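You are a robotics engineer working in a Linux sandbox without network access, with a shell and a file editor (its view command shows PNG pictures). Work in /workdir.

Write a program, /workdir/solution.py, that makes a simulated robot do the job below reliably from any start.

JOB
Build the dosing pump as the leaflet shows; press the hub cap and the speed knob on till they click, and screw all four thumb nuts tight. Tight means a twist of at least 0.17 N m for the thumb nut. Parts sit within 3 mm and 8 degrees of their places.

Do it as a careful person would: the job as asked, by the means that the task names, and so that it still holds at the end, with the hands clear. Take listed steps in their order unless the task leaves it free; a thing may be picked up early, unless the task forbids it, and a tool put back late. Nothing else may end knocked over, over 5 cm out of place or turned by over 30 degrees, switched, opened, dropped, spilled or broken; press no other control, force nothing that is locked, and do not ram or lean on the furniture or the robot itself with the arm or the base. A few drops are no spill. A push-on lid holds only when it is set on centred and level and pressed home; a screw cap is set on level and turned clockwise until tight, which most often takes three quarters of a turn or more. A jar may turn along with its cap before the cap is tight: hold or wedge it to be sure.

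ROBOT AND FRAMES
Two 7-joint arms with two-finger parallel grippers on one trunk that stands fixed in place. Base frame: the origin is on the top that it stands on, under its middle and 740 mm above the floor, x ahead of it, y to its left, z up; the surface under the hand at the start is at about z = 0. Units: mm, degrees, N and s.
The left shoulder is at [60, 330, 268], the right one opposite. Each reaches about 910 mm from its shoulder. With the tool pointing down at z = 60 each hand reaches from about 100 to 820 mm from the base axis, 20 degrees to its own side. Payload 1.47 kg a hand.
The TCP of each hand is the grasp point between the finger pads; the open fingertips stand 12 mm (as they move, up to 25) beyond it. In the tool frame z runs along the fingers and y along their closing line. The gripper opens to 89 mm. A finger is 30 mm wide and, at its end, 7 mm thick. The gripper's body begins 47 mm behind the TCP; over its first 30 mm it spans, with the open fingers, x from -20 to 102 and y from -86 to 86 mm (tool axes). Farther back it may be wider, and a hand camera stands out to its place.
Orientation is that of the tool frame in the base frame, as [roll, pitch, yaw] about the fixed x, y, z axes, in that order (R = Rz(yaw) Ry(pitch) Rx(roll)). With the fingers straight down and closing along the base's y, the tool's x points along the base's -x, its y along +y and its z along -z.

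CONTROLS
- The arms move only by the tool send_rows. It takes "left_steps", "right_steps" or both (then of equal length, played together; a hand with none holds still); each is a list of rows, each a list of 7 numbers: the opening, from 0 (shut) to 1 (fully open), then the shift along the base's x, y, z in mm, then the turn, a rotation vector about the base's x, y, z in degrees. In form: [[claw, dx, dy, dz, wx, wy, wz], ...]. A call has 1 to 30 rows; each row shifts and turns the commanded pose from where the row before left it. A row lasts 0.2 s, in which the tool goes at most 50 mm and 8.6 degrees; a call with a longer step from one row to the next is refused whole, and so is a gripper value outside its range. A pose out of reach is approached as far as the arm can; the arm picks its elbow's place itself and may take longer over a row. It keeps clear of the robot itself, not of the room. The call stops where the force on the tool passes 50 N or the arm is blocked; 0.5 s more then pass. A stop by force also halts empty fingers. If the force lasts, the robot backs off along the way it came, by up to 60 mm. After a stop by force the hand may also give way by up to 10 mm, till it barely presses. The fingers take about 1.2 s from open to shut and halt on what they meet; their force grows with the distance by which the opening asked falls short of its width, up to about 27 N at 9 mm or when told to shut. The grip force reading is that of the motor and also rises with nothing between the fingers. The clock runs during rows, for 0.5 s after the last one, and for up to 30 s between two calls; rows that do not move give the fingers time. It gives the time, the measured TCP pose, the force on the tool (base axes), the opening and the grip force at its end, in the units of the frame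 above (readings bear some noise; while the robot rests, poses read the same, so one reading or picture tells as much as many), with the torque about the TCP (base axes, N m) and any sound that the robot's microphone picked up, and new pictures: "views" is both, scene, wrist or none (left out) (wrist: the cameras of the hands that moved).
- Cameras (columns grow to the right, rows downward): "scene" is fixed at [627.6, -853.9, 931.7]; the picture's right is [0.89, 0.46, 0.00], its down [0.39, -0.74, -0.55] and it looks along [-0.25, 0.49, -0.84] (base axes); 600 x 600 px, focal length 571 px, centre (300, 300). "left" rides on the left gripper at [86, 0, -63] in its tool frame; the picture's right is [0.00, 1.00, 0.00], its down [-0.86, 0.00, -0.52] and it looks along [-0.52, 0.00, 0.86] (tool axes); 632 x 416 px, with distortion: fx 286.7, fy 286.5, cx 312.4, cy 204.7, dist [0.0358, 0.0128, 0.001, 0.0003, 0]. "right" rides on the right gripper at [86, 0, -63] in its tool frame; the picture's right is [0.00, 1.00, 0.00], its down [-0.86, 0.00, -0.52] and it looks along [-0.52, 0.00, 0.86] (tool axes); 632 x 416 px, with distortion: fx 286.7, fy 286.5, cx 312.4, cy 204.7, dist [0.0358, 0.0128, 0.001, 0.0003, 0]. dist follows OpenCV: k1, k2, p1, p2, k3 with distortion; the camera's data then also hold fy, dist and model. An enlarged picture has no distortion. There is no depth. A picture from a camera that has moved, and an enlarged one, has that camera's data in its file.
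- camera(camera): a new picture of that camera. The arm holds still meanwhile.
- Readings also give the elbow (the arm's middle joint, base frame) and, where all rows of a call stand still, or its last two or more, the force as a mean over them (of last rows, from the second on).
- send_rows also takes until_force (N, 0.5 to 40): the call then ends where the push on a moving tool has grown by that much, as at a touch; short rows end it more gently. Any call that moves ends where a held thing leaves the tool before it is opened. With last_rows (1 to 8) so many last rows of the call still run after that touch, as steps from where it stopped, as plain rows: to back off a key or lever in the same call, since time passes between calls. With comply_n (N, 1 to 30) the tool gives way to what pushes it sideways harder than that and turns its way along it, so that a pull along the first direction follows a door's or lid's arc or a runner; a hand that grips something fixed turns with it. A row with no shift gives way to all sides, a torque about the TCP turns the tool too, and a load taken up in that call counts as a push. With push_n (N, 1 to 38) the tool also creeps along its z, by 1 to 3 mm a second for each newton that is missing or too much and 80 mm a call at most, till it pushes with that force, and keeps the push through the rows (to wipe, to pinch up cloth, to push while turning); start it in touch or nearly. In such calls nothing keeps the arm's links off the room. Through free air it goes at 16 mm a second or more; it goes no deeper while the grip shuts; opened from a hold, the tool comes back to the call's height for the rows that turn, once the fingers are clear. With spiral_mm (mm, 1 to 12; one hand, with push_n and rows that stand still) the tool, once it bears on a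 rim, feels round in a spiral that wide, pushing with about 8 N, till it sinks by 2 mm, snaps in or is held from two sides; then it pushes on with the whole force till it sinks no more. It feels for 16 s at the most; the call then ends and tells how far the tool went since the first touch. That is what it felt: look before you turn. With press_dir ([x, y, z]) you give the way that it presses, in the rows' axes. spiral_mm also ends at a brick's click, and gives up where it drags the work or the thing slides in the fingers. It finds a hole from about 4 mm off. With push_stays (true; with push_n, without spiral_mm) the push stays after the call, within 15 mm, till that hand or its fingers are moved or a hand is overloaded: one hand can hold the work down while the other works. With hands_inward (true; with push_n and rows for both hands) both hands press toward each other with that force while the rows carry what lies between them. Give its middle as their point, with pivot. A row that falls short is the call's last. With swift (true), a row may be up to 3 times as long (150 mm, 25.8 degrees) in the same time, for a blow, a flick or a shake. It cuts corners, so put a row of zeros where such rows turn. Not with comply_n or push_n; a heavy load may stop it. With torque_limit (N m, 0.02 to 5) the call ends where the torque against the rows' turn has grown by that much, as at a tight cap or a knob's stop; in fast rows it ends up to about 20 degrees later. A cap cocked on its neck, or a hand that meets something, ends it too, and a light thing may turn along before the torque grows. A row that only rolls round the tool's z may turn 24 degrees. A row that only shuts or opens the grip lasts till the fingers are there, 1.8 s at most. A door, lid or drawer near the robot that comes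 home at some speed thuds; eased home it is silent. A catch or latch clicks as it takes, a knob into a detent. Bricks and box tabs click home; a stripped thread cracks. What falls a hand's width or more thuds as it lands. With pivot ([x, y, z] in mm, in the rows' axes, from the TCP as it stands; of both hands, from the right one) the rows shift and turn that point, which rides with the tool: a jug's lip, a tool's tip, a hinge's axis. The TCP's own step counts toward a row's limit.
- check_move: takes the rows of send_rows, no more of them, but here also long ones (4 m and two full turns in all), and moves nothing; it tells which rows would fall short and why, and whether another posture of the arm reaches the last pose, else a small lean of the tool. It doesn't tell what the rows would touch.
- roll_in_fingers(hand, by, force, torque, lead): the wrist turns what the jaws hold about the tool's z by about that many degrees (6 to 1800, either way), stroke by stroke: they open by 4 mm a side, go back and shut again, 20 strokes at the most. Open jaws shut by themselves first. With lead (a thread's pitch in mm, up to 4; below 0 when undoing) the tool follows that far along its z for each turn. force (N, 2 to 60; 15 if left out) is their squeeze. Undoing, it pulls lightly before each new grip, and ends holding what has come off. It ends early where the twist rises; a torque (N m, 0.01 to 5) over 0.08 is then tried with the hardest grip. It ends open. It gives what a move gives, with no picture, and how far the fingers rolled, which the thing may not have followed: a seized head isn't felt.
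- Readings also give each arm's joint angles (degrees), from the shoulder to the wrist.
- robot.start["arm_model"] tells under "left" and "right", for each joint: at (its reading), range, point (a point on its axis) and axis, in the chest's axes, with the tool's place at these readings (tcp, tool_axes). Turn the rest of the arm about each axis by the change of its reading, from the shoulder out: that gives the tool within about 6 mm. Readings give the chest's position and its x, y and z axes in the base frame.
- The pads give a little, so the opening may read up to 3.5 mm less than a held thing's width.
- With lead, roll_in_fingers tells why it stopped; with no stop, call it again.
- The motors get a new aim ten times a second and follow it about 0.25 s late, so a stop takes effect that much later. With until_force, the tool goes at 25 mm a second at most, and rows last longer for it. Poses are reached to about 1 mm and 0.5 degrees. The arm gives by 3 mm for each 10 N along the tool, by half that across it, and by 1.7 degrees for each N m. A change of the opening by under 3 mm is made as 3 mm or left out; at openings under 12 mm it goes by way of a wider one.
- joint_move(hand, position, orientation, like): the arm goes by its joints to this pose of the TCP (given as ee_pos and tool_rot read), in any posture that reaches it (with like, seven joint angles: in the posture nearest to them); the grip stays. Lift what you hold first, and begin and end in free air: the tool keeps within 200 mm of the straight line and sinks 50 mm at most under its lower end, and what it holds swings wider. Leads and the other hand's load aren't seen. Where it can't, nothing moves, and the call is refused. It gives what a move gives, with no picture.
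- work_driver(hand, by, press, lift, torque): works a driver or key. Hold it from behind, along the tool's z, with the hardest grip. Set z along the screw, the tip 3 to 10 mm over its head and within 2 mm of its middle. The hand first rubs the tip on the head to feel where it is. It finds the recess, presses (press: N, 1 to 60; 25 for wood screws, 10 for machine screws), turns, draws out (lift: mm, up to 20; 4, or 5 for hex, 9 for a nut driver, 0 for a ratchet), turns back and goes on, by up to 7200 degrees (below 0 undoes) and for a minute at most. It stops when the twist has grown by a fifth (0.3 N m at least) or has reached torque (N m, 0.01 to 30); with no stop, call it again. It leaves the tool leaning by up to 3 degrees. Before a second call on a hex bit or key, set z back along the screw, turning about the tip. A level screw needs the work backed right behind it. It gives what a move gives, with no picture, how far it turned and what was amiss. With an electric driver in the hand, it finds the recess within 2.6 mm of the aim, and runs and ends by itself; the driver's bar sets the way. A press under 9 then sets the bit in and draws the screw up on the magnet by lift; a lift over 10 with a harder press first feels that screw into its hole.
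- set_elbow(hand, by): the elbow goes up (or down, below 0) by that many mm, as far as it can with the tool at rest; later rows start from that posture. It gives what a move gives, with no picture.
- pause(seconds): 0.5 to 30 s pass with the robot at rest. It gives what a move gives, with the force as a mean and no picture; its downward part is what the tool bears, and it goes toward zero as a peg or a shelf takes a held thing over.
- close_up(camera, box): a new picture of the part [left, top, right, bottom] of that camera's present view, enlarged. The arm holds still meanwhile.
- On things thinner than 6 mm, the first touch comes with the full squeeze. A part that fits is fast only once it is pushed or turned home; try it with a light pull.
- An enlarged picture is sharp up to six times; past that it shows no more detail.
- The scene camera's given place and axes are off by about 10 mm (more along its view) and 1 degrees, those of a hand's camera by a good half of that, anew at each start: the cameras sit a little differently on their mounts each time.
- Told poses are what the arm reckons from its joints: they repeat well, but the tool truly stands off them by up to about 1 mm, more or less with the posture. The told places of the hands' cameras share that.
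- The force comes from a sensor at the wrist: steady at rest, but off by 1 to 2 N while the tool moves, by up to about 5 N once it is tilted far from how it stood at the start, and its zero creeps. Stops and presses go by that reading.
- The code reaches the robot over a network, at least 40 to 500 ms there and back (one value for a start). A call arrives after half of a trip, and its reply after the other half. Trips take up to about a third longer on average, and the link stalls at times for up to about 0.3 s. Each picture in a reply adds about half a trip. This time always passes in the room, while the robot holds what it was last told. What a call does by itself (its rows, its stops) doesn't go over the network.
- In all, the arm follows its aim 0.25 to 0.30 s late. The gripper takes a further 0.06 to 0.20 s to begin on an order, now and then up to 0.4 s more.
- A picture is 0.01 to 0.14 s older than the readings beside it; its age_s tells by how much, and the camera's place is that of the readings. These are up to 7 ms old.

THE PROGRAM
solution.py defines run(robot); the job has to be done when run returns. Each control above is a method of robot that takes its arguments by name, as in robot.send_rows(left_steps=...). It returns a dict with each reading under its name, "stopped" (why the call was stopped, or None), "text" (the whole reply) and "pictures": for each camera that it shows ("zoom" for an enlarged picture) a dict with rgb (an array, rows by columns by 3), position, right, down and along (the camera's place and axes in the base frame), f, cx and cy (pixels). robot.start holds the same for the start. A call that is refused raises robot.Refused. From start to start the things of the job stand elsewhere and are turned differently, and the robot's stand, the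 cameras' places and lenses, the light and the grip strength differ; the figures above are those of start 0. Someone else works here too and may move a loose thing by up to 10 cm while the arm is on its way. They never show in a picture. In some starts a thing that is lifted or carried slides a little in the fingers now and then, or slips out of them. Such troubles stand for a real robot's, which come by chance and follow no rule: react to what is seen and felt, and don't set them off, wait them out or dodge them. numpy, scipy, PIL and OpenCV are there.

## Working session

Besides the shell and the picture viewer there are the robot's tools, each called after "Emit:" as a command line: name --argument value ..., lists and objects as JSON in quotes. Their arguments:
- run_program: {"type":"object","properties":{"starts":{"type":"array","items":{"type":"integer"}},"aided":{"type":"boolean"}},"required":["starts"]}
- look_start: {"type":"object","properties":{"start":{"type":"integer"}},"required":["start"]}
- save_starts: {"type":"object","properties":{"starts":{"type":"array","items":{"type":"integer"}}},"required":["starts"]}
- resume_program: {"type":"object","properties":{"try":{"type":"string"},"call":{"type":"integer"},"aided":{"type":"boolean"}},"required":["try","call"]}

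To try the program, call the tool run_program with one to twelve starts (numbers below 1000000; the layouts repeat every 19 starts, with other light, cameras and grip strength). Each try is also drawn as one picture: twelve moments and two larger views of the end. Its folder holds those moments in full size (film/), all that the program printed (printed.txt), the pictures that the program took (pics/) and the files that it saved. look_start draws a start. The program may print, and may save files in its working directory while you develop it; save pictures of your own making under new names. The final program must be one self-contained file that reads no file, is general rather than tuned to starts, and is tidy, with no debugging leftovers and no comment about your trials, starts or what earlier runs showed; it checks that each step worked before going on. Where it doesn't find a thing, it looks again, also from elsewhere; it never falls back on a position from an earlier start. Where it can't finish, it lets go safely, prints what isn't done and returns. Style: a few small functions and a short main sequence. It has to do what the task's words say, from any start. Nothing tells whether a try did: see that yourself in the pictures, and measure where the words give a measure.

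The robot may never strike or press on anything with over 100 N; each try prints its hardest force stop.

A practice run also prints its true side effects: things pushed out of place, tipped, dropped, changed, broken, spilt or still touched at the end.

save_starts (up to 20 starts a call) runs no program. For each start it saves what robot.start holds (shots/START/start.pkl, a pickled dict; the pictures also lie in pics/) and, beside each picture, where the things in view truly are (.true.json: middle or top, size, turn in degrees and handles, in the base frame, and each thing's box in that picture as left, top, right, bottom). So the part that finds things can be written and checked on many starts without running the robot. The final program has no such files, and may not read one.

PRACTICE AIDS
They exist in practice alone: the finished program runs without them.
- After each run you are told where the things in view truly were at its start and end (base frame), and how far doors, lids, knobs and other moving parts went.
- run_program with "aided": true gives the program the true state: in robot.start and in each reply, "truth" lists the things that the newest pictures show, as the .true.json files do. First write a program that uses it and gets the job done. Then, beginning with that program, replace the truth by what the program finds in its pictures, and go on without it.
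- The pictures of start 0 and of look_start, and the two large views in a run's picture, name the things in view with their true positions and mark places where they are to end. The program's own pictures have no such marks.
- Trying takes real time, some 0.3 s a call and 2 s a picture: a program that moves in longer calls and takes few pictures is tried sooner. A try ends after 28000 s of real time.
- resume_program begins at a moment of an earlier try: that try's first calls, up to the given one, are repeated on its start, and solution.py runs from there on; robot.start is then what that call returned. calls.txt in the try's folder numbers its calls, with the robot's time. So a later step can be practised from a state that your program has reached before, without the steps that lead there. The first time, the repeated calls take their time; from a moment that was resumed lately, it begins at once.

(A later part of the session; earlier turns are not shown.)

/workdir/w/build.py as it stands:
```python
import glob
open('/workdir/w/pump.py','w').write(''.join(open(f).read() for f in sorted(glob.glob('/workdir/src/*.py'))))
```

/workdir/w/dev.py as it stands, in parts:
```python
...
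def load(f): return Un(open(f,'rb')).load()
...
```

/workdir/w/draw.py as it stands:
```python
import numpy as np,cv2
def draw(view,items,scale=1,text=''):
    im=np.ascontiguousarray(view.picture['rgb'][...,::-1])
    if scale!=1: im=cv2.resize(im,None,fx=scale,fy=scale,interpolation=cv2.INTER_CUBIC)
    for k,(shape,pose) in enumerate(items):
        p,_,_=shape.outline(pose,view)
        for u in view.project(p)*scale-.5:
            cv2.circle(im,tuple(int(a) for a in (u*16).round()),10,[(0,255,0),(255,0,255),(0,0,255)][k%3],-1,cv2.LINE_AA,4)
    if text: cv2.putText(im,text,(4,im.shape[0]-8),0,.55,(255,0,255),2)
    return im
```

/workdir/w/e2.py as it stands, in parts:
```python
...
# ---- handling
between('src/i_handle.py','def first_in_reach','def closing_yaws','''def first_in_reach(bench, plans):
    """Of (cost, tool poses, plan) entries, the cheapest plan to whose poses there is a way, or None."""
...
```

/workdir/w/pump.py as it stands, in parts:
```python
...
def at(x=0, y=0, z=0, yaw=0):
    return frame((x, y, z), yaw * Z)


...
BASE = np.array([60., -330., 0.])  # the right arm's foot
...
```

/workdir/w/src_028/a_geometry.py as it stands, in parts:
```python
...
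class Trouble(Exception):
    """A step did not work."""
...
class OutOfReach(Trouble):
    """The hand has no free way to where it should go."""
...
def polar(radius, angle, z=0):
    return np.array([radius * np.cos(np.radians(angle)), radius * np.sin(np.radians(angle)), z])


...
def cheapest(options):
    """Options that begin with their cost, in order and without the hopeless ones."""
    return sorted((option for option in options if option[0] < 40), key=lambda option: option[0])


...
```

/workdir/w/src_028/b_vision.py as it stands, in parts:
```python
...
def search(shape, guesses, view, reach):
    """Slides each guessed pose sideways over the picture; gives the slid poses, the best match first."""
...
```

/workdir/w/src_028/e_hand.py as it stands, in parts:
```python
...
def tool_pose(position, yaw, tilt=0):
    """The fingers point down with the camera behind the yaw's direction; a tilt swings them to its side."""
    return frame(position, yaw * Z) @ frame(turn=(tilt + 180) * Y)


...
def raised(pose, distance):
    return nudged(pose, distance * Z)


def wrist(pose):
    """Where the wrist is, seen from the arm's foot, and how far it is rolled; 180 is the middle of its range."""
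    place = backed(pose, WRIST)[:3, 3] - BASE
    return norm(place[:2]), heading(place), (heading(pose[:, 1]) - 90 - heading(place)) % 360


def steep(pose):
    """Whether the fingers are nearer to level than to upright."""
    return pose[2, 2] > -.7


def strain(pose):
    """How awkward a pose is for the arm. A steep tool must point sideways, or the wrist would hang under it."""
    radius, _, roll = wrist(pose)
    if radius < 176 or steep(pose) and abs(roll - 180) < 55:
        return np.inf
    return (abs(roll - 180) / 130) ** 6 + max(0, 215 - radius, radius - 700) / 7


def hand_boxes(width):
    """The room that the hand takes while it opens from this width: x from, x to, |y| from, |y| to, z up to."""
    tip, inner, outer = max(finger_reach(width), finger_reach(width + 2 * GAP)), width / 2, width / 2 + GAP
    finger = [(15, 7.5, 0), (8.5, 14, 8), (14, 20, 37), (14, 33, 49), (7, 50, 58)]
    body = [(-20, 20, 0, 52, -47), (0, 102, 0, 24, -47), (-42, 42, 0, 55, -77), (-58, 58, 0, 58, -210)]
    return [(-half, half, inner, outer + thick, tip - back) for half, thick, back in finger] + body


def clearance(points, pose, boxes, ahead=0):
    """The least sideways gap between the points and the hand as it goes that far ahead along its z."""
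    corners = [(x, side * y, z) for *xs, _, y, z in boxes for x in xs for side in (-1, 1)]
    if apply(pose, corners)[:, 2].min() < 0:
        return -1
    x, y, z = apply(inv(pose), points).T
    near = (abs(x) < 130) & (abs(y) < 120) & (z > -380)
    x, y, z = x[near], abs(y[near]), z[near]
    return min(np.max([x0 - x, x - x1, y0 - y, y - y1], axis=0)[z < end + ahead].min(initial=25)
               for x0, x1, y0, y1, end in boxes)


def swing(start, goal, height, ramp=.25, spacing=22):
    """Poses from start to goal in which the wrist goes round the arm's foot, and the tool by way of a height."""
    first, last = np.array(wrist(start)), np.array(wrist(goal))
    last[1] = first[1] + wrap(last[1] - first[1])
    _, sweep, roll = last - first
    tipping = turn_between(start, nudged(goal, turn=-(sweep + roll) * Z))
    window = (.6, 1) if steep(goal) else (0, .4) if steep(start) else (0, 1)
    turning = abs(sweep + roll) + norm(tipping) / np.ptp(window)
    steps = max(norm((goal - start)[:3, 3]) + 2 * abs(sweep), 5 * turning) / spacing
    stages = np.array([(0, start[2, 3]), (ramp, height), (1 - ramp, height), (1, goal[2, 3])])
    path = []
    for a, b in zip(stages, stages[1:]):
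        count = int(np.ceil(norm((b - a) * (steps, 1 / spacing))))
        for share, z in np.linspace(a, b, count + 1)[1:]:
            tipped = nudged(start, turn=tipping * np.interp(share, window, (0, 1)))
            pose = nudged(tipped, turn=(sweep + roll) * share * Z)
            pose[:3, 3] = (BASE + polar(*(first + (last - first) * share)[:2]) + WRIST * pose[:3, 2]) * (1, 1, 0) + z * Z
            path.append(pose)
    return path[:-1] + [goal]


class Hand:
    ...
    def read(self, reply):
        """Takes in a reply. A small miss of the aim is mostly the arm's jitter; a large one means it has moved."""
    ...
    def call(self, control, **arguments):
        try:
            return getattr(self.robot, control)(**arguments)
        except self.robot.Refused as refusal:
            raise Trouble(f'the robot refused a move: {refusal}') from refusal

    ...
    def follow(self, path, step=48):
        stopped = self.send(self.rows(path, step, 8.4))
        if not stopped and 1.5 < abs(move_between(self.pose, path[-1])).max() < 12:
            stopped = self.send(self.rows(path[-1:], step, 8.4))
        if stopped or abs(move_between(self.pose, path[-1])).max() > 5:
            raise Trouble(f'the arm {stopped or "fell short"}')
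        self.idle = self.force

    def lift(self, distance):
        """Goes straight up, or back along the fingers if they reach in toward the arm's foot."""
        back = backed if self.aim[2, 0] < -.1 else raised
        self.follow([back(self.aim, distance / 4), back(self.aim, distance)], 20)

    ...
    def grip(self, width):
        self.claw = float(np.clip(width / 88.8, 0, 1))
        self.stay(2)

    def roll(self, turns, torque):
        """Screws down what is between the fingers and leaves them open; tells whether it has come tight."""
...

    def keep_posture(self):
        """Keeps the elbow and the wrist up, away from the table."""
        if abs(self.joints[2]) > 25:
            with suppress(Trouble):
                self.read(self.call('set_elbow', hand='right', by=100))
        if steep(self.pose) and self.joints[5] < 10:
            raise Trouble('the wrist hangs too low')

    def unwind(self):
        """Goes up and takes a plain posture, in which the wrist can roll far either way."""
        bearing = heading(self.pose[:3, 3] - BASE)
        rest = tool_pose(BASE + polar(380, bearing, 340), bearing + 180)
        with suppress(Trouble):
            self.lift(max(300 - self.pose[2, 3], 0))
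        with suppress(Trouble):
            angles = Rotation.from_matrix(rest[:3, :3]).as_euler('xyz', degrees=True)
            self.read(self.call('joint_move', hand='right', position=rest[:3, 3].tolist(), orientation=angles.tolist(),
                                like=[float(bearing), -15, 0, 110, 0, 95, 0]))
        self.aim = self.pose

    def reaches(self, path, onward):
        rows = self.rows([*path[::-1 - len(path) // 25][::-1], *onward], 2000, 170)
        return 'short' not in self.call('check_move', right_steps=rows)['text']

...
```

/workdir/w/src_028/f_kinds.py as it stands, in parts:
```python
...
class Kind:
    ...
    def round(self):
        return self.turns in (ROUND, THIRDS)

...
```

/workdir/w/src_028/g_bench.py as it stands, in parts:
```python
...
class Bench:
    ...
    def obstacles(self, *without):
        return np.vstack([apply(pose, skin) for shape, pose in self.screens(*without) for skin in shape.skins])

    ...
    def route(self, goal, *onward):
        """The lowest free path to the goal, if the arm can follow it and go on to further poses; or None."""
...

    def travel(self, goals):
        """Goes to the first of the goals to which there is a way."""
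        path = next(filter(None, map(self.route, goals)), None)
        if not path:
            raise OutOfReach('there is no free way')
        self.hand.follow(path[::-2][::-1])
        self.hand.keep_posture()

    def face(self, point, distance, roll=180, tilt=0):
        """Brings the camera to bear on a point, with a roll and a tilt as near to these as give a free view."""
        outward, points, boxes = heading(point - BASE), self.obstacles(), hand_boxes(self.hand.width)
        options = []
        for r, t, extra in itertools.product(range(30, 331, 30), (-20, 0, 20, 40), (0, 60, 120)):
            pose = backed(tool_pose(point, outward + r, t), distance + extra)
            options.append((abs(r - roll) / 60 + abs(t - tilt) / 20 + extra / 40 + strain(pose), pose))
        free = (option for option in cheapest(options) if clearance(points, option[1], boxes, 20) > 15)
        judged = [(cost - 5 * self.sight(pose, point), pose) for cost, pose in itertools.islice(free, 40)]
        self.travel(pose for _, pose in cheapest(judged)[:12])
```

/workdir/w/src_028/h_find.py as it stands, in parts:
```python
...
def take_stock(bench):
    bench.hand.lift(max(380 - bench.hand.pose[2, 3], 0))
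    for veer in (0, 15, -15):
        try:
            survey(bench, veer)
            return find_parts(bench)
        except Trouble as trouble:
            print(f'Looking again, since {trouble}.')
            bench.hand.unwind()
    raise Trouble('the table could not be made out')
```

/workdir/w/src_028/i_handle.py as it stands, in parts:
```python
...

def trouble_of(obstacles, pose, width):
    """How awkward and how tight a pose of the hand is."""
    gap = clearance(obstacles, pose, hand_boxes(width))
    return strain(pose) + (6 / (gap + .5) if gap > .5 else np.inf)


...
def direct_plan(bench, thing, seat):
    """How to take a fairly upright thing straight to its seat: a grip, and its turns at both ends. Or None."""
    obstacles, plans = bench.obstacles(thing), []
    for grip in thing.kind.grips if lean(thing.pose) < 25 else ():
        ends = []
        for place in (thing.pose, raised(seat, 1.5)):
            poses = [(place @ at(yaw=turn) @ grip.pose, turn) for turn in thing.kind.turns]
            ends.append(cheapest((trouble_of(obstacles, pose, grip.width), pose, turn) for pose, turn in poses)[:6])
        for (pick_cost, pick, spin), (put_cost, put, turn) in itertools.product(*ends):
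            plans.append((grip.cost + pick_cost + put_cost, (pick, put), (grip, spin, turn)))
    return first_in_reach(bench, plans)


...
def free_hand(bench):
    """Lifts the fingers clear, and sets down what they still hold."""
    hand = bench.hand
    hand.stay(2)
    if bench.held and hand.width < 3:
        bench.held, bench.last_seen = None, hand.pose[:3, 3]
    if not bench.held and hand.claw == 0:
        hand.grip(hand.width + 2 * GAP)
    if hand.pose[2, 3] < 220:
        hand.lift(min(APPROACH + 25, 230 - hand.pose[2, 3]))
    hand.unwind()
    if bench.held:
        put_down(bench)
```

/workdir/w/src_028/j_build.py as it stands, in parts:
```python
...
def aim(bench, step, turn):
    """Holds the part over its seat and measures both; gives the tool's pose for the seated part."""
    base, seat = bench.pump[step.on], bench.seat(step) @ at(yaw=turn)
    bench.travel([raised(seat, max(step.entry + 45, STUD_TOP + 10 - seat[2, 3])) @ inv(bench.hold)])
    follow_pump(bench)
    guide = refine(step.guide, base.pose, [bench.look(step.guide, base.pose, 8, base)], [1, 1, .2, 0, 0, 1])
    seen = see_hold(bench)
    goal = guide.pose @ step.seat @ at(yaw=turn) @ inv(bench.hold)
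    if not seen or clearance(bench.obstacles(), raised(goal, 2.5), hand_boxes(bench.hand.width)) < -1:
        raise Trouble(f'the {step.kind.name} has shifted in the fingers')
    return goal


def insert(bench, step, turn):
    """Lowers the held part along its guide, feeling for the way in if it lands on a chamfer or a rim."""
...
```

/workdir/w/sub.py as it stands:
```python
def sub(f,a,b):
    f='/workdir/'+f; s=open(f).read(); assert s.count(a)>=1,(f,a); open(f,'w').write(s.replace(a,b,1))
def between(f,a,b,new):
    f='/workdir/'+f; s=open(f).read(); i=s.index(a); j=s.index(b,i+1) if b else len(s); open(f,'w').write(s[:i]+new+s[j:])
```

```bash
cd /workdir && cat runs/030_start*/log.txt | grep "RES" | sed 's/^.*RES //; s/\. /  /g' | python3 -c "
import sys,re
L=[l.strip() for l in sys.stdin]
rows=[]
for l in L:
    m=re.search(r'-> \(.*roll(\d+) tilt([-\d.]+) wr(\d+)\) \[(.*)\] wristz (\S+)',l)
    if m: rows.append((abs(int(m[1])-180),int(m[3]),l))
    else: print(l[:150])
for a,r,l in sorted(rows):
    l=re.sub(r'\(([-\d]+)\.\d,([-\d]+)\.\d,[\d.]+',r'(\1,\2',l); print(re.sub(' +',' ',l).replace('.]',']').replace('wristz','').replace('elbowz',''))
"
```

```text
trouble the arm stopped in row 1 (right hand): the arm was blocked (hand on something outside); the commanded pose is now the measured one
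back [  6  -46   16  168   13   79   -0.]
back [ 24  -45   15  168    2   64  -47.]
back [ 30  -26   18  158   10   47  -36.]
back [ 34  -18   35  148   11   60  -10.]
back [106   18  -50  117   17   65   -1.]
trouble there is no free way
trouble there is no free way
back [ 36  -25    2  159    1   47   32.]
back [ -6  -57  -14  175  -14   62   48.]
trouble there is no free way
back [ 24  -49   21  169   19   81    2.]
back [ 68   11   -6  120   -7   60  -32.]
back [ 62  -26   -4  159   -2   46  -16.]
trouble there is no free way
back [ 69  -44    7  168    4   78   -2.]
trouble there is no free way
(359,-329 roll221 tilt0.0 wr298) [ 14 -26 -15 159 -9 47 -34] -> (480,-707 roll125 tilt68.0 wr359) [ -19 24 -11 130 -123 48 159]  243.0  514.0
(66,-130 roll165 tilt-12.1 wr259) [ 175 116 -120 156 61 134 -55] -> (452,-565 roll236 tilt68.0 wr240) [ 84 -16 -131 151 131 47 -174]  247.0  541.0
(73,-190 roll153 tilt-21.8 wr231) [ 64 -50 3 171 13 79 24] -> (650,-537 roll123 tilt68.0 wr429) [ 21 37 -34 114 -111 34 157]  245.0  475.0
(334,26 roll196 tilt-12.1 wr511) [ 40 12 15 118 -7 63 -12] -> (537,-594 roll121 tilt68.0 wr346) [ -1 22 -16 133 -122 48 161]  245.0  520.0
(252,-99 roll170 tilt0.2 wr300) [ 52 -26 -2 159 -2 47 11] -> (565,-565 roll121 tilt57.0 wr384) [ 3 22 -20 127 -109 33 148]  273.0  521.0
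(176,104 roll176 tilt-12.1 wr513) [ 49 14 27 117 -6 63 9] -> (707,-480 roll121 tilt68.0 wr476) [ 43 58 -59 104 -88 13 152]  241.0  399.0
(506,-380 roll158 tilt-11.9 wr507) [ -5 11 -3 118 6 62 19] -> (509,-565 roll240 tilt68.0 wr308) [ -14 18 -28 142 126 61 -156]  243.0  531.0
(644,-466 roll164 tilt0.0 wr600) [ 6 33 -24 92 15 59 7] -> (480,-707 roll241 tilt68.0 wr376) [ -42 25 -14 129 120 57 -152]  240.0  512.0
(394,-28 roll174 tilt-11.9 wr512) [ 22 13 21 117 -4 63 9] -> (565,-565 roll242 tilt68.0 wr369) [ -22 25 -18 131 120 59 -153]  239.0  514.0
(500,-238 roll179 tilt0.3 wr448) [ 10 4 2 130 0 46 1] -> (537,-537 roll243 tilt57.0 wr354) [ -15 17 -20 135 111 46 -144]  272.0  534.0
(234,-85 roll218 tilt-11.9 wr347) [ 48 -18 11 151 -5 56 -38] -> (565,-622 roll117 tilt68.0 wr401) [ 13 32 -32 123 -110 40 158]  241.0  492.0
(122,-205 roll189 tilt-22.2 wr250) [ 59 -45 12 168 3 78 -16] -> (509,-678 roll117 tilt57.0 wr408) [ -7 24 -22 124 -101 34 144]  272.0  514.0
(294,-143 roll147 tilt0.2 wr299) [ 37 -26 2 159 1 47 33] -> (452,-622 roll245 tilt68.0 wr300) [ 54 -69 -121 150 -34 -26 -60]  142.0  346.0
(646,-455 roll170 tilt-12.3 wr663) [-11 41 -3 72 4 78 9] -> (565,-452 roll245 tilt68.0 wr339) [ -35 20 6 137 117 54 -159]  243.0  526.0
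(138,-214 roll164 tilt-21.9 wr243) [ 27 -48 18 169 18 80 4] -> (480,-650 roll245 tilt68.0 wr349) [ 53 -80 -105 143 16 -16 -106]  198.0  305.0
(184,-265 roll171 tilt-22.1 wr250) [ 7 -45 15 168 12 79 -0] -> (480,-650 roll245 tilt68.0 wr349) [ 53 -82 -102 142 27 -17 -117]  209.0  295.0
(95,-194 roll178 tilt-21.8 wr251) [ 71 -44 4 168 3 78 -1] -> (622,-452 roll245 tilt57.0 wr420) [ 92 -61 -110 132 10 -6 -86]  217.0  393.0
(321,-183 roll198 tilt0.1 wr299) [ 54 -28 -26 158 -16 48 -6] -> (509,-565 roll114 tilt57.0 wr349) [ 4 15 -20 137 -106 38 149]  276.0  537.0
(496,-437 roll181 tilt-22.0 wr562) [-34 21 23 106 -8 76 5] -> (480,-424 roll247 tilt57.0 wr265) [ -14 4 -12 153 114 44 -154]  276.0  557.0
(218,-75 roll198 tilt0.2 wr299) [ 63 -26 -5 159 -3 47 -16] -> (509,-452 roll247 tilt57.0 wr306) [ 71 -58 -110 155 -12 -16 -70]  198.0  407.0
(507,-377 roll153 tilt-21.9 wr546) [ 20 21 -34 109 22 75 15] -> (650,-424 roll247 tilt57.0 wr454) [ -18 28 -2 117 96 45 -137]  266.0  502.0
(147,-150 roll179 tilt-12.1 wr263) [ 53 -40 11 166 7 66 -5] -> (707,-480 roll113 tilt57.0 wr525) [ 32 48 -44 103 -61 22 121]  252.0  437.0
(234,-231 roll219 tilt-12.3 wr247) [ 24 -44 14 168 2 64 -46] -> (480,-650 roll248 tilt68.0 wr356) [ 53 -83 -99 139 44 -15 -133]  226.0  297.0
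(283,60 roll169 tilt-11.9 wr511) [106 18 -50 117 17 64 -1] -> (537,-594 roll248 tilt68.0 wr378) [ 66 -77 -119 133 -58 -10 -40]  125.0  309.0
(264,-110 roll208 tilt-0.2 wr301) [ 33 -26 15 158 9 47 -35] -> (480,-424 roll250 tilt68.0 wr249) [ 61 -82 -107 163 12 -25 -109]  200.0  292.0
(505,-267 roll177 tilt-22.0 wr562) [ 40 24 -37 106 14 78 -7] -> (537,-594 roll250 tilt57.0 wr405) [ -14 24 -30 128 104 55 -140]  268.0  518.0
(207,-195 roll201 tilt0.1 wr200) [ 29 -57 16 175 15 62 -33] -> (678,-452 roll250 tilt68.0 wr479) [ -14 36 -13 111 106 61 -143]  234.0  474.0
(267,69 roll215 tilt-22.2 wr538) [ 39 19 33 111 -24 73 -22] -> (565,-396 roll106 tilt57.0 wr379) [ 14 17 -7 134 -97 45 145]  272.0  533.0
(184,-172 roll226 tilt0.1 wr200) [ 51 -56 1 175 1 60 -46] -> (537,-480 roll104 tilt57.0 wr375) [-17 17 16 135 -98 52 144]  272.0  534.0
(487,-468 roll195 tilt-22.1 wr557) [-35 21 23 107 -14 76 -8] -> (537,-650 roll256 tilt68.0 wr441) [ -89 38 43 120 88 38 -150]  237.0  474.0
(247,-95 roll205 tilt-0.1 wr301) [ 28 -28 24 158 15 48 -37] -> (622,-396 roll257 tilt57.0 wr455) [ -14 26 -8 120 91 53 -139]  266.0  507.0
(103,-197 roll162 tilt-21.8 wr241) [ 37 -50 24 169 22 82 2] -> (480,-707 roll258 tilt68.0 wr437) [ -26 35 -38 123 109 76 -145]  235.0  485.0
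(217,-208 roll146 tilt0.1 wr199) [ 21 -58 19 175 18 63 20] -> (650,-424 roll102 tilt68.0 wr474) [ -11 35 22 115 -104 69 144]  235.0  479.0
(165,-48 roll181 tilt-12.1 wr364) [ 37 -18 32 148 10 60 -10] -> (452,-452 roll259 tilt68.0 wr256) [ 50 -78 -106 164 15 -15 -113]  204.0  313.0
(70,-191 roll176 tilt-21.8 wr250) [ 72 -45 11 168 8 78 -3] -> (537,-480 roll100 tilt57.0 wr390) [ 5 17 -6 134 -92 49 145]  271.0  533.0
(506,-280 roll151 tilt-12.0 wr502) [ 9 11 -6 119 8 61 26] -> (537,-480 roll100 tilt57.0 wr391) [ 14 18 -16 134 -90 46 144]  272.0  532.0
(629,-518 roll159 tilt-12.0 wr658) [-24 40 7 74 0 77 22] -> (480,-707 roll260 tilt68.0 wr444) [ -92 35 36 121 86 44 -149]  237.0  483.0
(89,119 roll218 tilt-22.0 wr533) [ 54 21 43 112 -28 74 -23] -> (565,-622 roll100 tilt57.0 wr484) [ 24 39 -46 117 -63 30 129]  260.0  474.0
(508,-299 roll160 tilt-11.7 wr506) [ -7 11 10 118 3 61 20] -> (537,-594 roll99 tilt57.0 wr445) [ 2 25 -17 123 -83 46 140]  267.0  512.0
(250,-390 roll142 tilt0.0 wr199) [ -4 -57 -16 175 -15 62 50] -> (565,-339 roll262 tilt57.0 wr405) [ 89 -62 -108 140 -4 7 -85]  213.0  389.0
(202,-190 roll192 tilt-21.8 wr307) [ 60 -29 -10 159 -10 71 -6] -> (452,-678 roll96 tilt57.0 wr434) [ 16 29 -45 128 -72 36 138]  267.0  506.0
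(218,-206 roll192 tilt-22.3 wr310) [ 27 -29 16 159 2 71 -17] -> (650,-537 roll96 tilt68.0 wr531) [ 23 45 -31 104 -73 47 137]  229.0  445.0
(660,-310 roll211 tilt-11.8 wr652) [-14 42 27 76 -24 78 -20] -> (650,-537 roll96 tilt57.0 wr546) [ 14 40 -24 103 -64 46 127]  258.0  463.0
(143,111 roll191 tilt-0.2 wr451) [ 37 5 42 129 -5 47 -7] -> (537,-650 roll95 tilt68.0 wr481) [ 1 34 -18 115 -84 56 145]  235.0  481.0
(196,-302 roll190 tilt-22.1 wr249) [ 27 -45 -9 168 -10 78 -4] -> (622,-396 roll95 tilt57.0 wr484) [ 32 31 -26 117 -71 44 134]  265.0  496.0
(191,-280 roll189 tilt-22.2 wr250) [ 48 -47 -22 168 -17 80 4] -> (650,-537 roll265 tilt68.0 wr539) [ -10 46 -33 102 102 82 -138]  229.0  439.0
(501,-245 roll215 tilt-12.2 wr500) [-26 14 42 119 -18 62 -24] -> (594,-367 roll266 tilt57.0 wr457) [ -74 41 58 126 53 28 -128]  257.0  472.0
(291,55 roll215 tilt-12.3 wr500) [ 69 11 -7 120 -7 60 -33] -> (452,-396 roll267 tilt57.0 wr294) [ 59 -58 -100 162 8 1 -98]  227.0  413.0
(486,-471 roll171 tilt-11.9 wr510) [ 20 16 -42 117 13 64 -0] -> (424,-594 roll93 tilt57.0 wr360) [ 25 16 -43 142 -83 44 147]  273.0  540.0
(64,-190 roll171 tilt-22.1 wr250) [ 68 -46 14 168 12 79 0] -> (565,-622 roll267 tilt57.0 wr513) [ -17 37 -34 110 90 72 -136]  267.0  476.0
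(339,-221 roll184 tilt-0.2 wr300) [ 22 -26 -1 159 -0 47 -4] -> (509,-339 roll92 tilt68.0 wr343) [ -7 18 31 144 -100 72 156]  243.0  532.0
(303,-154 roll152 tilt-22.1 wr396) [ 128 37 -106 140 40 82 -3] -> (622,-452 roll92 tilt57.0 wr510) [ 71 91 -79 114 50 36 57]  185.0  252.0
(492,-453 roll194 tilt-22.0 wr558) [-14 19 1 107 -6 75 -12] -> (509,-565 roll269 tilt68.0 wr421) [ -55 25 5 129 90 63 -152]  238.0  511.0
(658,-280 roll163 tilt-0.2 wr601) [ 12 31 -10 92 6 58 13] -> (537,-594 roll91 tilt57.0 wr480) [ 40 44 -58 122 -44 30 123]  254.0  460.0
(240,-245 roll154 tilt-11.9 wr253) [ 40 -44 -22 167 -9 65 39] -> (678,-509 roll270 tilt68.0 wr582) [ -21 48 -17 92 89 78 -136]  229.0  429.0
(351,-256 roll154 tilt0.2 wr299) [ -1 -26 16 159 10 47 18] -> (537,-537 roll271 tilt68.0 wr445) [ -20 31 -28 124 94 78 -149]  238.0  496.0
(195,-363 roll156 tilt-22.1 wr234) [-24 -49 -6 171 6 78 28] -> (537,-537 roll89 tilt57.0 wr459) [-23 25 19 123 -83 64 142]  270.0  513.0
(657,-384 roll216 tilt-11.8 wr648) [ 10 40 -19 78 5 74 -41] -> (565,-509 roll89 tilt68.0 wr463) [ 65 67 -70 127 -23 22 115]  207.0  367.0
(161,108 roll163 tilt-12.0 wr510) [ 47 13 30 118 -3 62 21] -> (537,-650 roll271 tilt68.0 wr508) [ -48 36 -6 111 86 71 -144]  234.0  476.0
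(151,-44 roll168 tilt-21.9 wr408) [ 5 -15 62 140 17 71 -1] -> (509,-622 roll88 tilt57.0 wr484) [-18 27 4 119 -77 60 140]  268.0  506.0
(252,-277 roll167 tilt-0.4 wr202) [ 4 -56 13 174 12 62 4] -> (594,-480 roll272 tilt68.0 wr490) [ -19 35 -21 115 91 78 -146]  235.0  480.0
(151,-224 roll194 tilt-21.9 wr245) [ 37 -49 23 169 8 78 -29] -> (565,-565 roll88 tilt68.0 wr495) [ 2 34 -7 114 -81 65 145]  236.0  483.0
(632,-506 roll189 tilt-22.0 wr710) [-14 54 -2 50 -2 97 -10] -> (509,-678 roll88 tilt68.0 wr508) [ 30 54 -57 115 -46 37 129]  221.0  417.0
(96,-133 roll149 tilt-21.9 wr288) [ 41 -35 25 161 25 74 16] -> (424,-594 roll273 tilt68.0 wr369) [ 40 -71 -107 148 8 12 -107]  198.0  348.0
(114,-137 roll182 tilt-22.0 wr312) [ 46 -31 29 158 12 73 -14] -> (537,-367 roll273 tilt57.0 wr419) [ 6 21 -32 132 86 67 -146]  273.0  525.0
(191,-279 roll170 tilt-21.7 wr249) [ 6 -45 8 168 9 78 4] -> (396,-452 roll86 tilt68.0 wr242) [ -11 4 22 162 -100 66 164]  245.0  557.0
(654,-410 roll166 tilt-12.1 wr661) [ 162 -42 -166 73 -6 78 18] -> (339,-565 roll274 tilt57.0 wr285) [ 87 0 -153 157 88 55 -153]  276.0  561.0
(176,104 roll215 tilt-21.8 wr537) [ 52 19 32 112 -23 73 -23] -> (537,-480 roll274 tilt57.0 wr452) [ -24 23 -14 126 79 64 -143]  270.0  518.0
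(165,-238 roll158 tilt-22.1 wr238) [ 5 -51 21 169 22 82 8] -> (594,-537 roll86 tilt57.0 wr533) [-11 34 9 107 -74 66 137]  266.0  482.0
(158,-230 roll153 tilt-21.8 wr231) [ 39 -51 -12 172 3 77 34] -> (367,-594 roll85 tilt68.0 wr320) [-17 12 5 149 -92 67 159]  244.0  543.0
(491,-458 roll201 tilt-22.1 wr554) [-25 19 13 108 -12 75 -15] -> (537,-537 roll275 tilt68.0 wr465) [ -72 32 28 122 74 56 -146]  236.0  491.0
(658,-373 roll208 tilt-12.0 wr655) [-11 40 13 75 -14 77 -22] -> (594,-367 roll275 tilt68.0 wr482) [ -69 43 48 120 60 45 -139]  229.0  458.0
(181,-260 roll153 tilt-22.0 wr230) [ -3 -52 16 171 21 82 16] -> (509,-678 roll85 tilt68.0 wr523) [-19 37 2 108 -80 72 143]  233.0  471.0
(110,-199 roll184 tilt-22.0 wr252) [ 58 -45 14 168 6 78 -12] -> (509,-509 roll276 tilt68.0 wr425) [ -6 32 -44 130 95 87 -152]  240.0  496.0
(141,-216 roll197 tilt-22.1 wr244) [ 58 -47 8 170 -2 77 -21] -> (339,-565 roll83 tilt57.0 wr298) [-52 1 38 156 -85 56 152]  277.0  560.0
(217,-207 roll208 tilt0.0 wr199) [ 39 -56 -1 175 -1 61 -27] -> (480,-480 roll277 tilt68.0 wr383) [ 60 -64 -107 144 25 20 -121]  213.0  384.0
(247,-263 roll173 tilt-12.3 wr263) [ 15 -39 3 166 4 66 5] -> (396,-622 roll277 tilt57.0 wr401) [ 41 -56 -106 143 10 22 -104]  233.0  420.0
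(509,-300 roll182 tilt0.1 wr450) [ -6 4 9 130 -1 46 -2] -> (452,-565 roll277 tilt57.0 wr413) [ -42 17 -11 134 78 62 -146]  273.0  534.0
(293,-141 roll177 tilt-12.1 wr362) [ 23 -16 15 148 5 59 -1] -> (622,-565 roll83 tilt57.0 wr588) [ 17 45 -30 97 -47 54 124]  254.0  443.0
(231,85 roll221 tilt-11.9 wr495) [ 21 16 53 120 -23 62 -27] -> (339,-565 roll82 tilt57.0 wr304) [-71 3 58 155 -84 60 152]  276.0  559.0
(265,-111 roll211 tilt-0.2 wr301) [ 20 -28 28 158 17 49 -44] -> (480,-594 roll82 tilt68.0 wr453) [-16 27 9 125 -83 73 150]  240.0  505.0
(495,-442 roll138 tilt-12.1 wr494) [-17 10 -1 121 10 59 38] -> (537,-650 roll278 tilt68.0 wr544) [ -75 42 25 106 64 61 -138]  229.0  455.0
(144,-218 roll195 tilt-22.0 wr245) [ 56 -46 8 169 -2 77 -19] -> (594,-594 roll278 tilt57.0 wr578) [ -26 42 -23 97 77 77 -135]  267.0  455.0
(198,-185 roll146 tilt-12.1 wr249) [ 36 -42 3 168 10 65 31] -> (396,-452 roll279 tilt57.0 wr294) [ 37 -64 -105 164 -24 14 -81]  209.0  386.0
(152,-45 roll195 tilt-22.0 wr406) [ 56 -8 20 141 -4 68 -15] -> (537,-480 roll80 tilt68.0 wr465) [ 32 32 -28 123 -69 60 146]  235.0  493.0
(97,118 roll200 tilt-22.0 wr554) [ 56 23 37 107 -20 77 -8] -> (537,-650 roll280 tilt68.0 wr552) [ -58 40 4 103 73 72 -141]  232.0  459.0
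(494,-447 roll198 tilt-11.9 wr508) [ 22 14 -37 118 5 62 -23] -> (565,-339 roll281 tilt57.0 wr487) [ -11 26 -12 120 72 68 -143]  270.0  508.0
(134,-39 roll181 tilt0.2 wr299) [ 72 -26 4 159 2 46 -3] -> (537,-650 roll79 tilt68.0 wr558) [ 30 57 -54 106 -34 47 123]  216.0  401.0
(225,-216 roll167 tilt-0.1 wr201) [ 14 -59 24 174 23 64 -5] -> (452,-396 roll282 tilt68.0 wr346) [ 5 19 -45 146 90 81 -159]  245.0  532.0
(192,-180 roll206 tilt-21.9 wr295) [ 41 -33 19 161 -2 69 -32] -> (594,-367 roll282 tilt68.0 wr519) [ -16 36 -13 111 79 80 -146]  236.0  476.0
(509,-340 roll178 tilt-22.1 wr563) [ 0 20 -2 106 1 76 1] -> (622,-509 roll284 tilt57.0 wr599) [ -56 45 26 95 44 62 -126]  258.0  443.0
(150,-223 roll173 tilt-22.2 wr251) [ 40 -44 4 168 6 78 4] -> (594,-594 roll76 tilt68.0 wr601) [ 27 56 -43 94 -38 59 125]  217.0  399.0
(651,-433 roll140 tilt-22.1 wr683) [-15 46 -1 65 15 86 38] -> (452,-565 roll75 tilt57.0 wr451) [ 19 23 -29 129 -60 56 142]  268.0  520.0
(154,-44 roll151 tilt0.2 wr300) [ 56 -26 16 159 10 47 21] -> (678,-509 roll285 tilt57.0 wr664) [ -36 54 4 73 54 77 -125]  256.0  398.0
(171,-163 roll168 tilt-21.8 wr308) [ 45 -28 6 159 7 71 8] -> (650,-537 roll74 tilt57.0 wr647) [ 24 56 -38 82 -28 63 116]  248.0  395.0
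(648,-444 roll156 tilt-11.9 wr656) [ 153 -42 -158 75 -9 76 30] -> (565,-622 roll287 tilt68.0 wr601) [ 79 -80 -110 97 -4 53 -101]  190.0  303.0
(343,-427 roll194 tilt-22.3 wr408) [-15 -7 1 140 -6 68 -12] -> (678,-509 roll287 tilt68.0 wr669) [ -56 64 34 72 38 72 -121]  213.0  357.0
(254,-372 roll226 tilt0.0 wr199) [-12 -56 -1 175 -1 61 -45] -> (537,-537 roll72 tilt57.0 wr541) [-19 34 19 109 -68 79 143]  269.0  484.0
(186,-270 roll167 tilt-22.0 wr247) [ 4 -46 13 168 13 79 4] -> (537,-650 roll288 tilt68.0 wr595) [ -62 46 8 94 62 78 -138]  228.0  436.0
(108,-136 roll187 tilt-0.1 wr200) [ 60 -58 19 174 18 63 -22] -> (367,-594 roll68 tilt68.0 wr420) [-32 23 22 134 -73 83 158]  242.0  519.0
(106,-198 roll169 tilt-21.8 wr248) [ 74 -46 -12 169 -2 77 17] -> (424,-650 roll294 tilt68.0 wr527) [ 48 -90 -104 116 -24 54 -90]  177.0  258.0
(182,-262 roll189 tilt-21.9 wr249) [ 43 -45 -8 168 -8 78 -3] -> (480,-594 roll294 tilt68.0 wr542) [ -26 43 -37 107 78 100 -152]  241.0  453.0
(278,63 roll205 tilt-12.0 wr506) [ 41 12 24 118 -11 62 -19] -> (396,-509 roll64 tilt57.0 wr417) [ 2 14 -3 137 -59 68 151]  274.0  539.0
(254,-372 roll207 tilt-12.0 wr252) [ 2 -42 -9 167 -13 66 -21] -> (396,-509 roll300 tilt68.0 wr436) [ -14 32 -48 131 73 98 -163]  246.0  497.0
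```

```bash
cd /workdir && for f in runs/030_start*/log.txt; do grep -B4 -E "travel ->.*\[ *(175|128|162|153)\." $f | cut -c1-230 | sed 's/^\[[^]]*\]//; s/{.hand.*}//; s/ F .* J / J /' ; echo; done; grep -h "travel ->" runs/02[5-8]*/log.txt | python3 -c "
import sys,re,numpy as np
J=np.array([[float(x) for x in re.search(r'\) \[(.*)\]',l)[1].split()] for l in sys.stdin])
print(len(J),np.histogram(abs(J[:,2]),[0,15,25,35,45,60,90,180])[0])"; grep -h "joint_move" runs/02[5-8]*/log.txt | head -5 | cut -c1-400; grep -h -A1 "joint_move" runs/028_start67/calls.txt | head
```

```text
 RES (110.7,-199.2,129.9 roll184 tilt-22.0 wr252) [ 58. -45.  14. 168.   6.  78. -12.] -> (509.1,-509.1,85.0 roll276 tilt68.0 wr425) [  -6.   32.  -44.  130.   95.   87. -152.] wristz 240.0 elbowz 496.0
   travel -> (198.0,-185.6,130.5 roll146 tilt-12.1 wr249) [ 36. -42.   3. 168.  10.  65.  31.]
 RES (198.0,-185.6,130.5 roll146 tilt-12.1 wr249) [ 36. -42.   3. 168.  10.  65.  31.] -> (396.0,-452.5,85.0 roll279 tilt57.0 wr294) [  37.  -64. -105.  164.  -24.   14.  -81.] wristz 209.0 elbowz 386.0
   set_elbow n=0  [ 648.6 -444.   129.8] w 22.3 J [ 153.  -42. -158.   75.   -9.   76.   30.] OOR: row 1
   travel -> (648.6,-444.0,129.8 roll156 tilt-11.9 wr656) [ 153.  -42. -158.   75.   -9.   76.   30.]
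 RES (648.6,-444.0,129.8 roll156 tilt-11.9 wr656) [ 153.  -42. -158.   75.   -9.   76.   30.] -> (565.7,-622.3,85.0 roll287 tilt68.0 wr601) [  79.  -80. -110.   97.   -4.   53. -101.] wristz 190.0 elbowz 303.0
   set_elbow n=0  [  66.1 -130.7  129.1] w 22.3 J [ 175.  116. -120.  156.   61.  134.  -55.] OOR: row 1
   travel -> (66.1,-130.7,129.1 roll165 tilt-12.1 wr259) [ 175.  116. -120.  156.   61.  134.  -55.]
   check: (row 7: the arm would meet the robot's body; short by 9.0 mm and 1.0 degrees; another posture of the arm reaches the last pose)
   check: (row 10: the arm would meet the robot's body; short by 9.0 mm and 1.0 degrees; another posture of the arm reaches the last pose)
 RES (66.1,-130.7,129.1 roll165 tilt-12.1 wr259) [ 175.  116. -120.  156.   61.  134.  -55.] -> (452.5,-565.7,85.0 roll236 tilt68.0 wr240) [  84.  -16. -131.  151.  131.   47. -174.] wristz 247.0 elbowz 541.0
   set_elbow n=0  [ 303.1 -154.8  129.6] w 22.3 J [ 128.   37. -106.  140.   40.   82.   -3.] 
   travel -> (303.1,-154.8,129.6 roll152 tilt-22.1 wr396) [ 128.   37. -106.  140.   40.   82.   -3.]
--
 RES (660.0,-310.8,129.6 roll211 tilt-11.8 wr652) [-14.  42.  27.  76. -24.  78. -20.] -> (650.5,-537.4,85.0 roll96 tilt57.0 wr546) [ 14.  40. -24. 103. -64.  46. 127.] wristz 258.0 elbowz 463.0
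   travel -> (217.0,-207.3,129.8 roll208 tilt0.0 wr199) [ 39. -56.  -1. 175.  -1.  61. -27.]
 RES (217.0,-207.3,129.8 roll208 tilt0.0 wr199) [ 39. -56.  -1. 175.  -1.  61. -27.] -> (480.8,-480.8,85.0 roll277 tilt68.0 wr383) [  60.  -64. -107.  144.   25.   20. -121.] wristz 213.0 elbowz 384.0
   set_elbow n=0  [ 654.7 -410.7  129.5] w 22.3 J [ 162.  -42. -166.   73.   -6.   78.   18.] OOR: row 1
   travel -> (654.7,-410.7,129.5 roll166 tilt-12.1 wr661) [ 162.  -42. -166.   73.   -6.   78.   18.]



1185 [595 436  84  33   8   1  28]
[ 370   564s  597r]   joint_move n=0 {'hand': 'right', 'position': [439.561530395684, -348.24951077936754, 340.0], 'orientation': [180.0, 1.2722218725854067e-14, -2.7526902643780304], 'like': [-2.752690264378037, -15, 0, 110, 0, 95, 0]} [ 440.1 -348.5  340.2] w 27.5 F [0.9 0.  0.8] T [-0.02  0.14  0.  ] J [-15. -19.  10. 117.   3.  82.  -3.] 
[ 377   572s  607r]   joint_move n=0 {'hand': 'right', 'position': [439.54560580436697, -348.577758599898, 340.0], 'orientation': [180.0, 1.2722218725854067e-14, -2.8022411450948663], 'like': [-2.8022411450948472, -15, 0, 110, 0, 95, 0]} [ 440.  -348.6  340.4] w 27.5 F [0.8 0.3 1. ] T [-0.05  0.12 -0.01] J [-14. -19.  10. 118.   3.  81.  -3.] 
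[ 384   580s  615r]   joint_move n=0 {'hand': 'right', 'position': [439.54560580436697, -348.577758599898, 340.0], 'orientation': [180.0, 1.2722218725854067e-14, -2.8022411450948663], 'like': [-2.8022411450948472, -15, 0, 110, 0, 95, 0]} [ 440.  -348.6  340.4] w 27.5 F [0.7 0.2 0.9] T [-0.04  0.11  0.  ] J [-14. -19.  10. 118.   3.  81.  -3.] 
[ 422   641s  679r]   joint_move n=0 {'hand': 'right', 'position': [437.0817163179286, -377.00403406863296, 340.0], 'orientation': [180.0, 2.5444437451708134e-14, -7.105389908528792], 'like': [-7.105389908528788, -15, 0, 110, 0, 95, 0]} [ 436.2 -377.1  339.6] w 27.5 F [ 1.2 -0.2  0.8] T [0.02 0.18 0.  ] J [-19. -20.  10. 118.   3.  81.  -3.] 
[ 429   649s  688r]   joint_move n=0 {'hand': 'right', 'position': [437.0501700111129, -377.25642067053775, 340.0], 'orientation': [180.0, 1.2722218725854067e-14, -7.143740459187245], 'like': [-7.143740459187226, -15, 0, 110, 0, 95, 0]} [ 436.6 -377.2  339.8] w 27.5 F [ 1.2 -0.3  0.8] T [0.03 0.19 0.  ] J [-19. -20.  10. 118.   3.  81.  -3.] 
237 385.4 s joint_move
238 385.9 s check_move
--
336 551.8 s joint_move
```

```bash
cd /workdir && cat w/sub.py && python3 - <<'E'
import sys; sys.path.insert(0,'w')
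from sub import *
sub('e_hand',"""    if radius < 176 or steep(pose) and abs(roll - 180) < 55:""","""    if radius < 176 or steep(pose) and (radius < 300 or abs(roll - 180) < 70):""")
sub('e_hand',"""def hand_boxes(width):""",'''def at_rest(pose):
    """The upright pose, high over the table, on the same side of the arm's foot as this pose's wrist."""
    bearing = wrist(pose)[1]
    return tool_pose(BASE + polar(420, bearing, 340), bearing + 180)


def hand_boxes(width):''')
sub('e_hand',"""    window = (.6, 1) if steep(goal) else (0, .4) if steep(start) else (0, 1)
    turning = abs(sweep + roll) + norm(tipping) / np.ptp(window)
""","""    haste = 2.5 if steep(start) else 1
    turning = abs(sweep + roll) + norm(tipping) * haste
""")
sub('e_hand',"tipping * np.interp(share, window, (0, 1)))","tipping * min(share * haste, 1))")
between('e_hand',"    def keep_posture(self):","    def reaches(self",'''    def keep_posture(self):
        """Keeps the elbow and the wrist up, away from the table."""
        if abs(self.joints[2]) > 25:
            with suppress(Trouble):
                self.read(self.call('set_elbow', hand='right', by=100))
        if abs(self.joints[2]) > 80 or steep(self.pose) and self.joints[5] < 10:
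            raise Trouble('the arm has got into an awkward posture')

    def unwind(self):
        """Goes up and takes a plain posture, in which the wrist can roll far either way."""
        rest = at_rest(self.pose)
        with suppress(Trouble):
            self.lift(max(300 - self.pose[2, 3], 0))
            if steep(self.pose):
                self.follow(swing(self.aim, rest, rest[2, 3]))
        with suppress(Trouble):
            angles = Rotation.from_matrix(rest[:3, :3]).as_euler('xyz', degrees=True)
            self.read(self.call('joint_move', hand='right', position=rest[:3, 3].tolist(), orientation=angles.tolist(),
                                like=[float(wrist(rest)[1]), -10, 0, 110, 0, 80, 0]))
        self.aim = self.pose

''')
between('g_bench',"    def travel(self, goals):","    def face(self",'''    def travel(self, goals):
        """Goes to the first of the goals to which there is a way. The tool tips steeply only from a plain posture."""
        path = next(filter(None, map(self.route, goals)), None)
        if path and steep(path[-1]) and not steep(self.hand.aim):
            self.travel([at_rest(path[-1])])
            self.hand.unwind()
            path = self.route(path[-1])
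        if not path:
            raise OutOfReach('there is no free way')
        self.hand.follow(path[::-2][::-1])
        self.hand.keep_posture()

''')
sub('i_handle','''def trouble_of(obstacles, pose, width):
    """How awkward and how tight a pose of the hand is."""
    gap = clearance(obstacles, pose, hand_boxes(width))
    return strain(pose) + (6 / (gap + .5) if gap > .5 else np.inf)''','''def trouble_of(obstacles, pose, width, least=.5):
    """How awkward and how tight a pose of the hand is."""
    gap = clearance(obstacles, pose, hand_boxes(width))
    return strain(pose) + (6 / (gap + 1 - least) if gap > least else np.inf)''')
sub('i_handle','''        for place in (thing.pose, raised(seat, 1.5)):
            poses = [(place @ at(yaw=turn) @ grip.pose, turn) for turn in thing.kind.turns]
            ends.append(cheapest((trouble_of(obstacles, pose, grip.width), pose, turn) for pose, turn in poses)[:6])''','''        for place, least in ((thing.pose, .5), (raised(seat, 1.5), -1)):
            poses = [(place @ at(yaw=turn) @ grip.pose, turn) for turn in thing.kind.turns]
            ends.append(cheapest((trouble_of(obstacles, pose, grip.width, least), pose, turn) for pose, turn in poses)[:6])''')
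sub('e_hand',"""        return -1
""","""        return -np.inf
""")
sub('j_build',"hand_boxes(bench.hand.width)) < -1:","hand_boxes(bench.hand.width)) < -2:")
sub('j_build',"""    if bench.held:
        with suppress(Trouble):
            bench.hand.sink""","""    bench.hand.unwind()
    if bench.held and not steep(bench.hand.pose):
        with suppress(Trouble):
            bench.hand.sink""")
E
grep -n "clearance(" src/*.py
```

```text
def sub(f,a,b):
    f='/workdir/'+f; s=open(f).read(); assert s.count(a)>=1,(f,a); open(f,'w').write(s.replace(a,b,1))
def between(f,a,b,new):
    f='/workdir/'+f; s=open(f).read(); i=s.index(a); j=s.index(b,i+1) if b else len(s); open(f,'w').write(s[:i]+new+s[j:])
src/e_hand.py:48:def clearance(points, pose, boxes, ahead=0):
src/g_bench.py:59:        least = min(12, *(clearance(points, pose, boxes, 15) - 1 for pose in (start, goal)))
src/g_bench.py:63:        free = (path for path in paths if all(clearance(points, pose, boxes, 15) > least for pose in path))
src/g_bench.py:81:        free = (option for option in cheapest(options) if clearance(points, option[1], boxes, 20) > 15)
src/i_handle.py:11:    gap = clearance(obstacles, pose, hand_boxes(width))
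src/i_handle.py:186:    if clearance(obstacles, raised(rest @ inv(bench.hold), 3), hand_boxes(hand.width)) > 0:
src/j_build.py:37:    if not seen or clearance(bench.obstacles(), raised(goal, 2.5), hand_boxes(bench.hand.width)) < -1:Traceback (most recent call last):
  File "<stdin>", line 3, in <module>
  File "/workdir/w/sub.py", line 2, in sub
    f='/workdir/'+f; s=open(f).read(); assert s.count(a)>=1,(f,a); open(f,'w').write(s.replace(a,b,1))
                       ~~~~^^^
FileNotFoundError: [Errno 2] No such file or directory: '/workdir/e_hand'
```

```bash
cd /workdir && cat > w/sub.py <<'E'
def path(f): return '/workdir/'+(f if '/' in f else f'src/{f}.py')
def sub(f,a,b):
    f=path(f); s=open(f).read(); assert s.count(a)>=1,(f,a); open(f,'w').write(s.replace(a,b,1))
def between(f,a,b,new):
    f=path(f); s=open(f).read(); i=s.index(a); j=s.index(b,i+1) if b else len(s); open(f,'w').write(s[:i]+new+s[j:])
E
python3 - <<'E'
import sys; sys.path.insert(0,'w')
from sub import *
sub('e_hand',"""    if radius < 176 or steep(pose) and abs(roll - 180) < 55:""","""    if radius < 176 or steep(pose) and (radius < 300 or abs(roll - 180) < 70):""")
sub('e_hand',"""def hand_boxes(width):""",'''def at_rest(pose):
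    """The upright pose, high over the table, on the same side of the arm's foot as this pose's wrist."""
    bearing = wrist(pose)[1]
    return tool_pose(BASE + polar(420, bearing, 340), bearing + 180)


def hand_boxes(width):''')
sub('e_hand',"""    window = (.6, 1) if steep(goal) else (0, .4) if steep(start) else (0, 1)
    turning = abs(sweep + roll) + norm(tipping) / np.ptp(window)
""","""    haste = 2.5 if steep(start) else 1
    turning = abs(sweep + roll) + norm(tipping) * haste
""")
sub('e_hand',"tipping * np.interp(share, window, (0, 1)))","tipping * min(share * haste, 1))")
between('e_hand',"    def keep_posture(self):","    def reaches(self",'''    def keep_posture(self):
        """Keeps the elbow and the wrist up, away from the table."""
        if abs(self.joints[2]) > 25:
            with suppress(Trouble):
                self.read(self.call('set_elbow', hand='right', by=100))
        if abs(self.joints[2]) > 80 or steep(self.pose) and self.joints[5] < 10:
            raise Trouble('the arm has got into an awkward posture')

    def unwind(self):
        """Goes up and takes a plain posture, in which the wrist can roll far either way."""
        rest = at_rest(self.pose)
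        with suppress(Trouble):
            self.lift(max(300 - self.pose[2, 3], 0))
            if steep(self.pose):
                self.follow(swing(self.aim, rest, rest[2, 3]))
        with suppress(Trouble):
            angles = Rotation.from_matrix(rest[:3, :3]).as_euler('xyz', degrees=True)
            self.read(self.call('joint_move', hand='right', position=rest[:3, 3].tolist(), orientation=angles.tolist(),
                                like=[float(wrist(rest)[1]), -10, 0, 110, 0, 80, 0]))
        self.aim = self.pose

''')
between('g_bench',"    def travel(self, goals):","    def face(self",'''    def travel(self, goals):
        """Goes to the first of the goals to which there is a way. The tool tips steeply only from a plain posture."""
        path = next(filter(None, map(self.route, goals)), None)
        if path and steep(path[-1]) and not steep(self.hand.aim):
            self.travel([at_rest(path[-1])])
            self.hand.unwind()
            path = self.route(path[-1])
        if not path:
            raise OutOfReach('there is no free way')
        self.hand.follow(path[::-2][::-1])
        self.hand.keep_posture()

''')
sub('i_handle','''def trouble_of(obstacles, pose, width):
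    """How awkward and how tight a pose of the hand is."""
    gap = clearance(obstacles, pose, hand_boxes(width))
    return strain(pose) + (6 / (gap + .5) if gap > .5 else np.inf)''','''def trouble_of(obstacles, pose, width, least=.5):
    """How awkward and how tight a pose of the hand is."""
    gap = clearance(obstacles, pose, hand_boxes(width))
    return strain(pose) + (6 / (gap + 1 - least) if gap > least else np.inf)''')
sub('i_handle','''        for place in (thing.pose, raised(seat, 1.5)):
            poses = [(place @ at(yaw=turn) @ grip.pose, turn) for turn in thing.kind.turns]
            ends.append(cheapest((trouble_of(obstacles, pose, grip.width), pose, turn) for pose, turn in poses)[:6])''','''        for place, least in ((thing.pose, .5), (raised(seat, 1.5), -1)):
            poses = [(place @ at(yaw=turn) @ grip.pose, turn) for turn in thing.kind.turns]
            ends.append(cheapest((trouble_of(obstacles, pose, grip.width, least), pose, turn) for pose, turn in poses)[:6])''')
sub('j_build',"hand_boxes(bench.hand.width)) < -1:","hand_boxes(bench.hand.width)) < -2:")
sub('j_build',"""    if bench.held:
        with suppress(Trouble):
            bench.hand.sink""","""    bench.hand.unwind()
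    if bench.held and not steep(bench.hand.pose):
        with suppress(Trouble):
            bench.hand.sink""")
E
python3 w/build.py; python3 - <<'E'
import sys; sys.path.insert(0,'/workdir/w')
from dev import *
# which wrist bearings give a rest pose too near the trunk or wall?
b,_,_=load('/workdir/runs/028_start58/cp_stock.pkl'); ob=b.obstacles()
for be in range(-120,140,10):
    p=P.tool_pose(P.BASE+P.polar(420,be,340),be+180); print(be,round(P.clearance(ob,p,P.hand_boxes(89),60),1),end='; ')
E
```

```text
-120 25.0; -110 25.0; -100 25.0; -90 25.0; -80 25.0; -70 25.0; -60 25.0; -50 25.0; -40 25.0; -30 25.0; -20 25.0; -10 25.0; 0 25.0; 10 25.0; 20 25.0; 30 25.0; 40 25.0; 50 25.0; 60 25.0; 70 25.0; 80 25.0; 90 7.3; 100 1.6; 110 6.4; 120 25.0; 130 25.0; 
```

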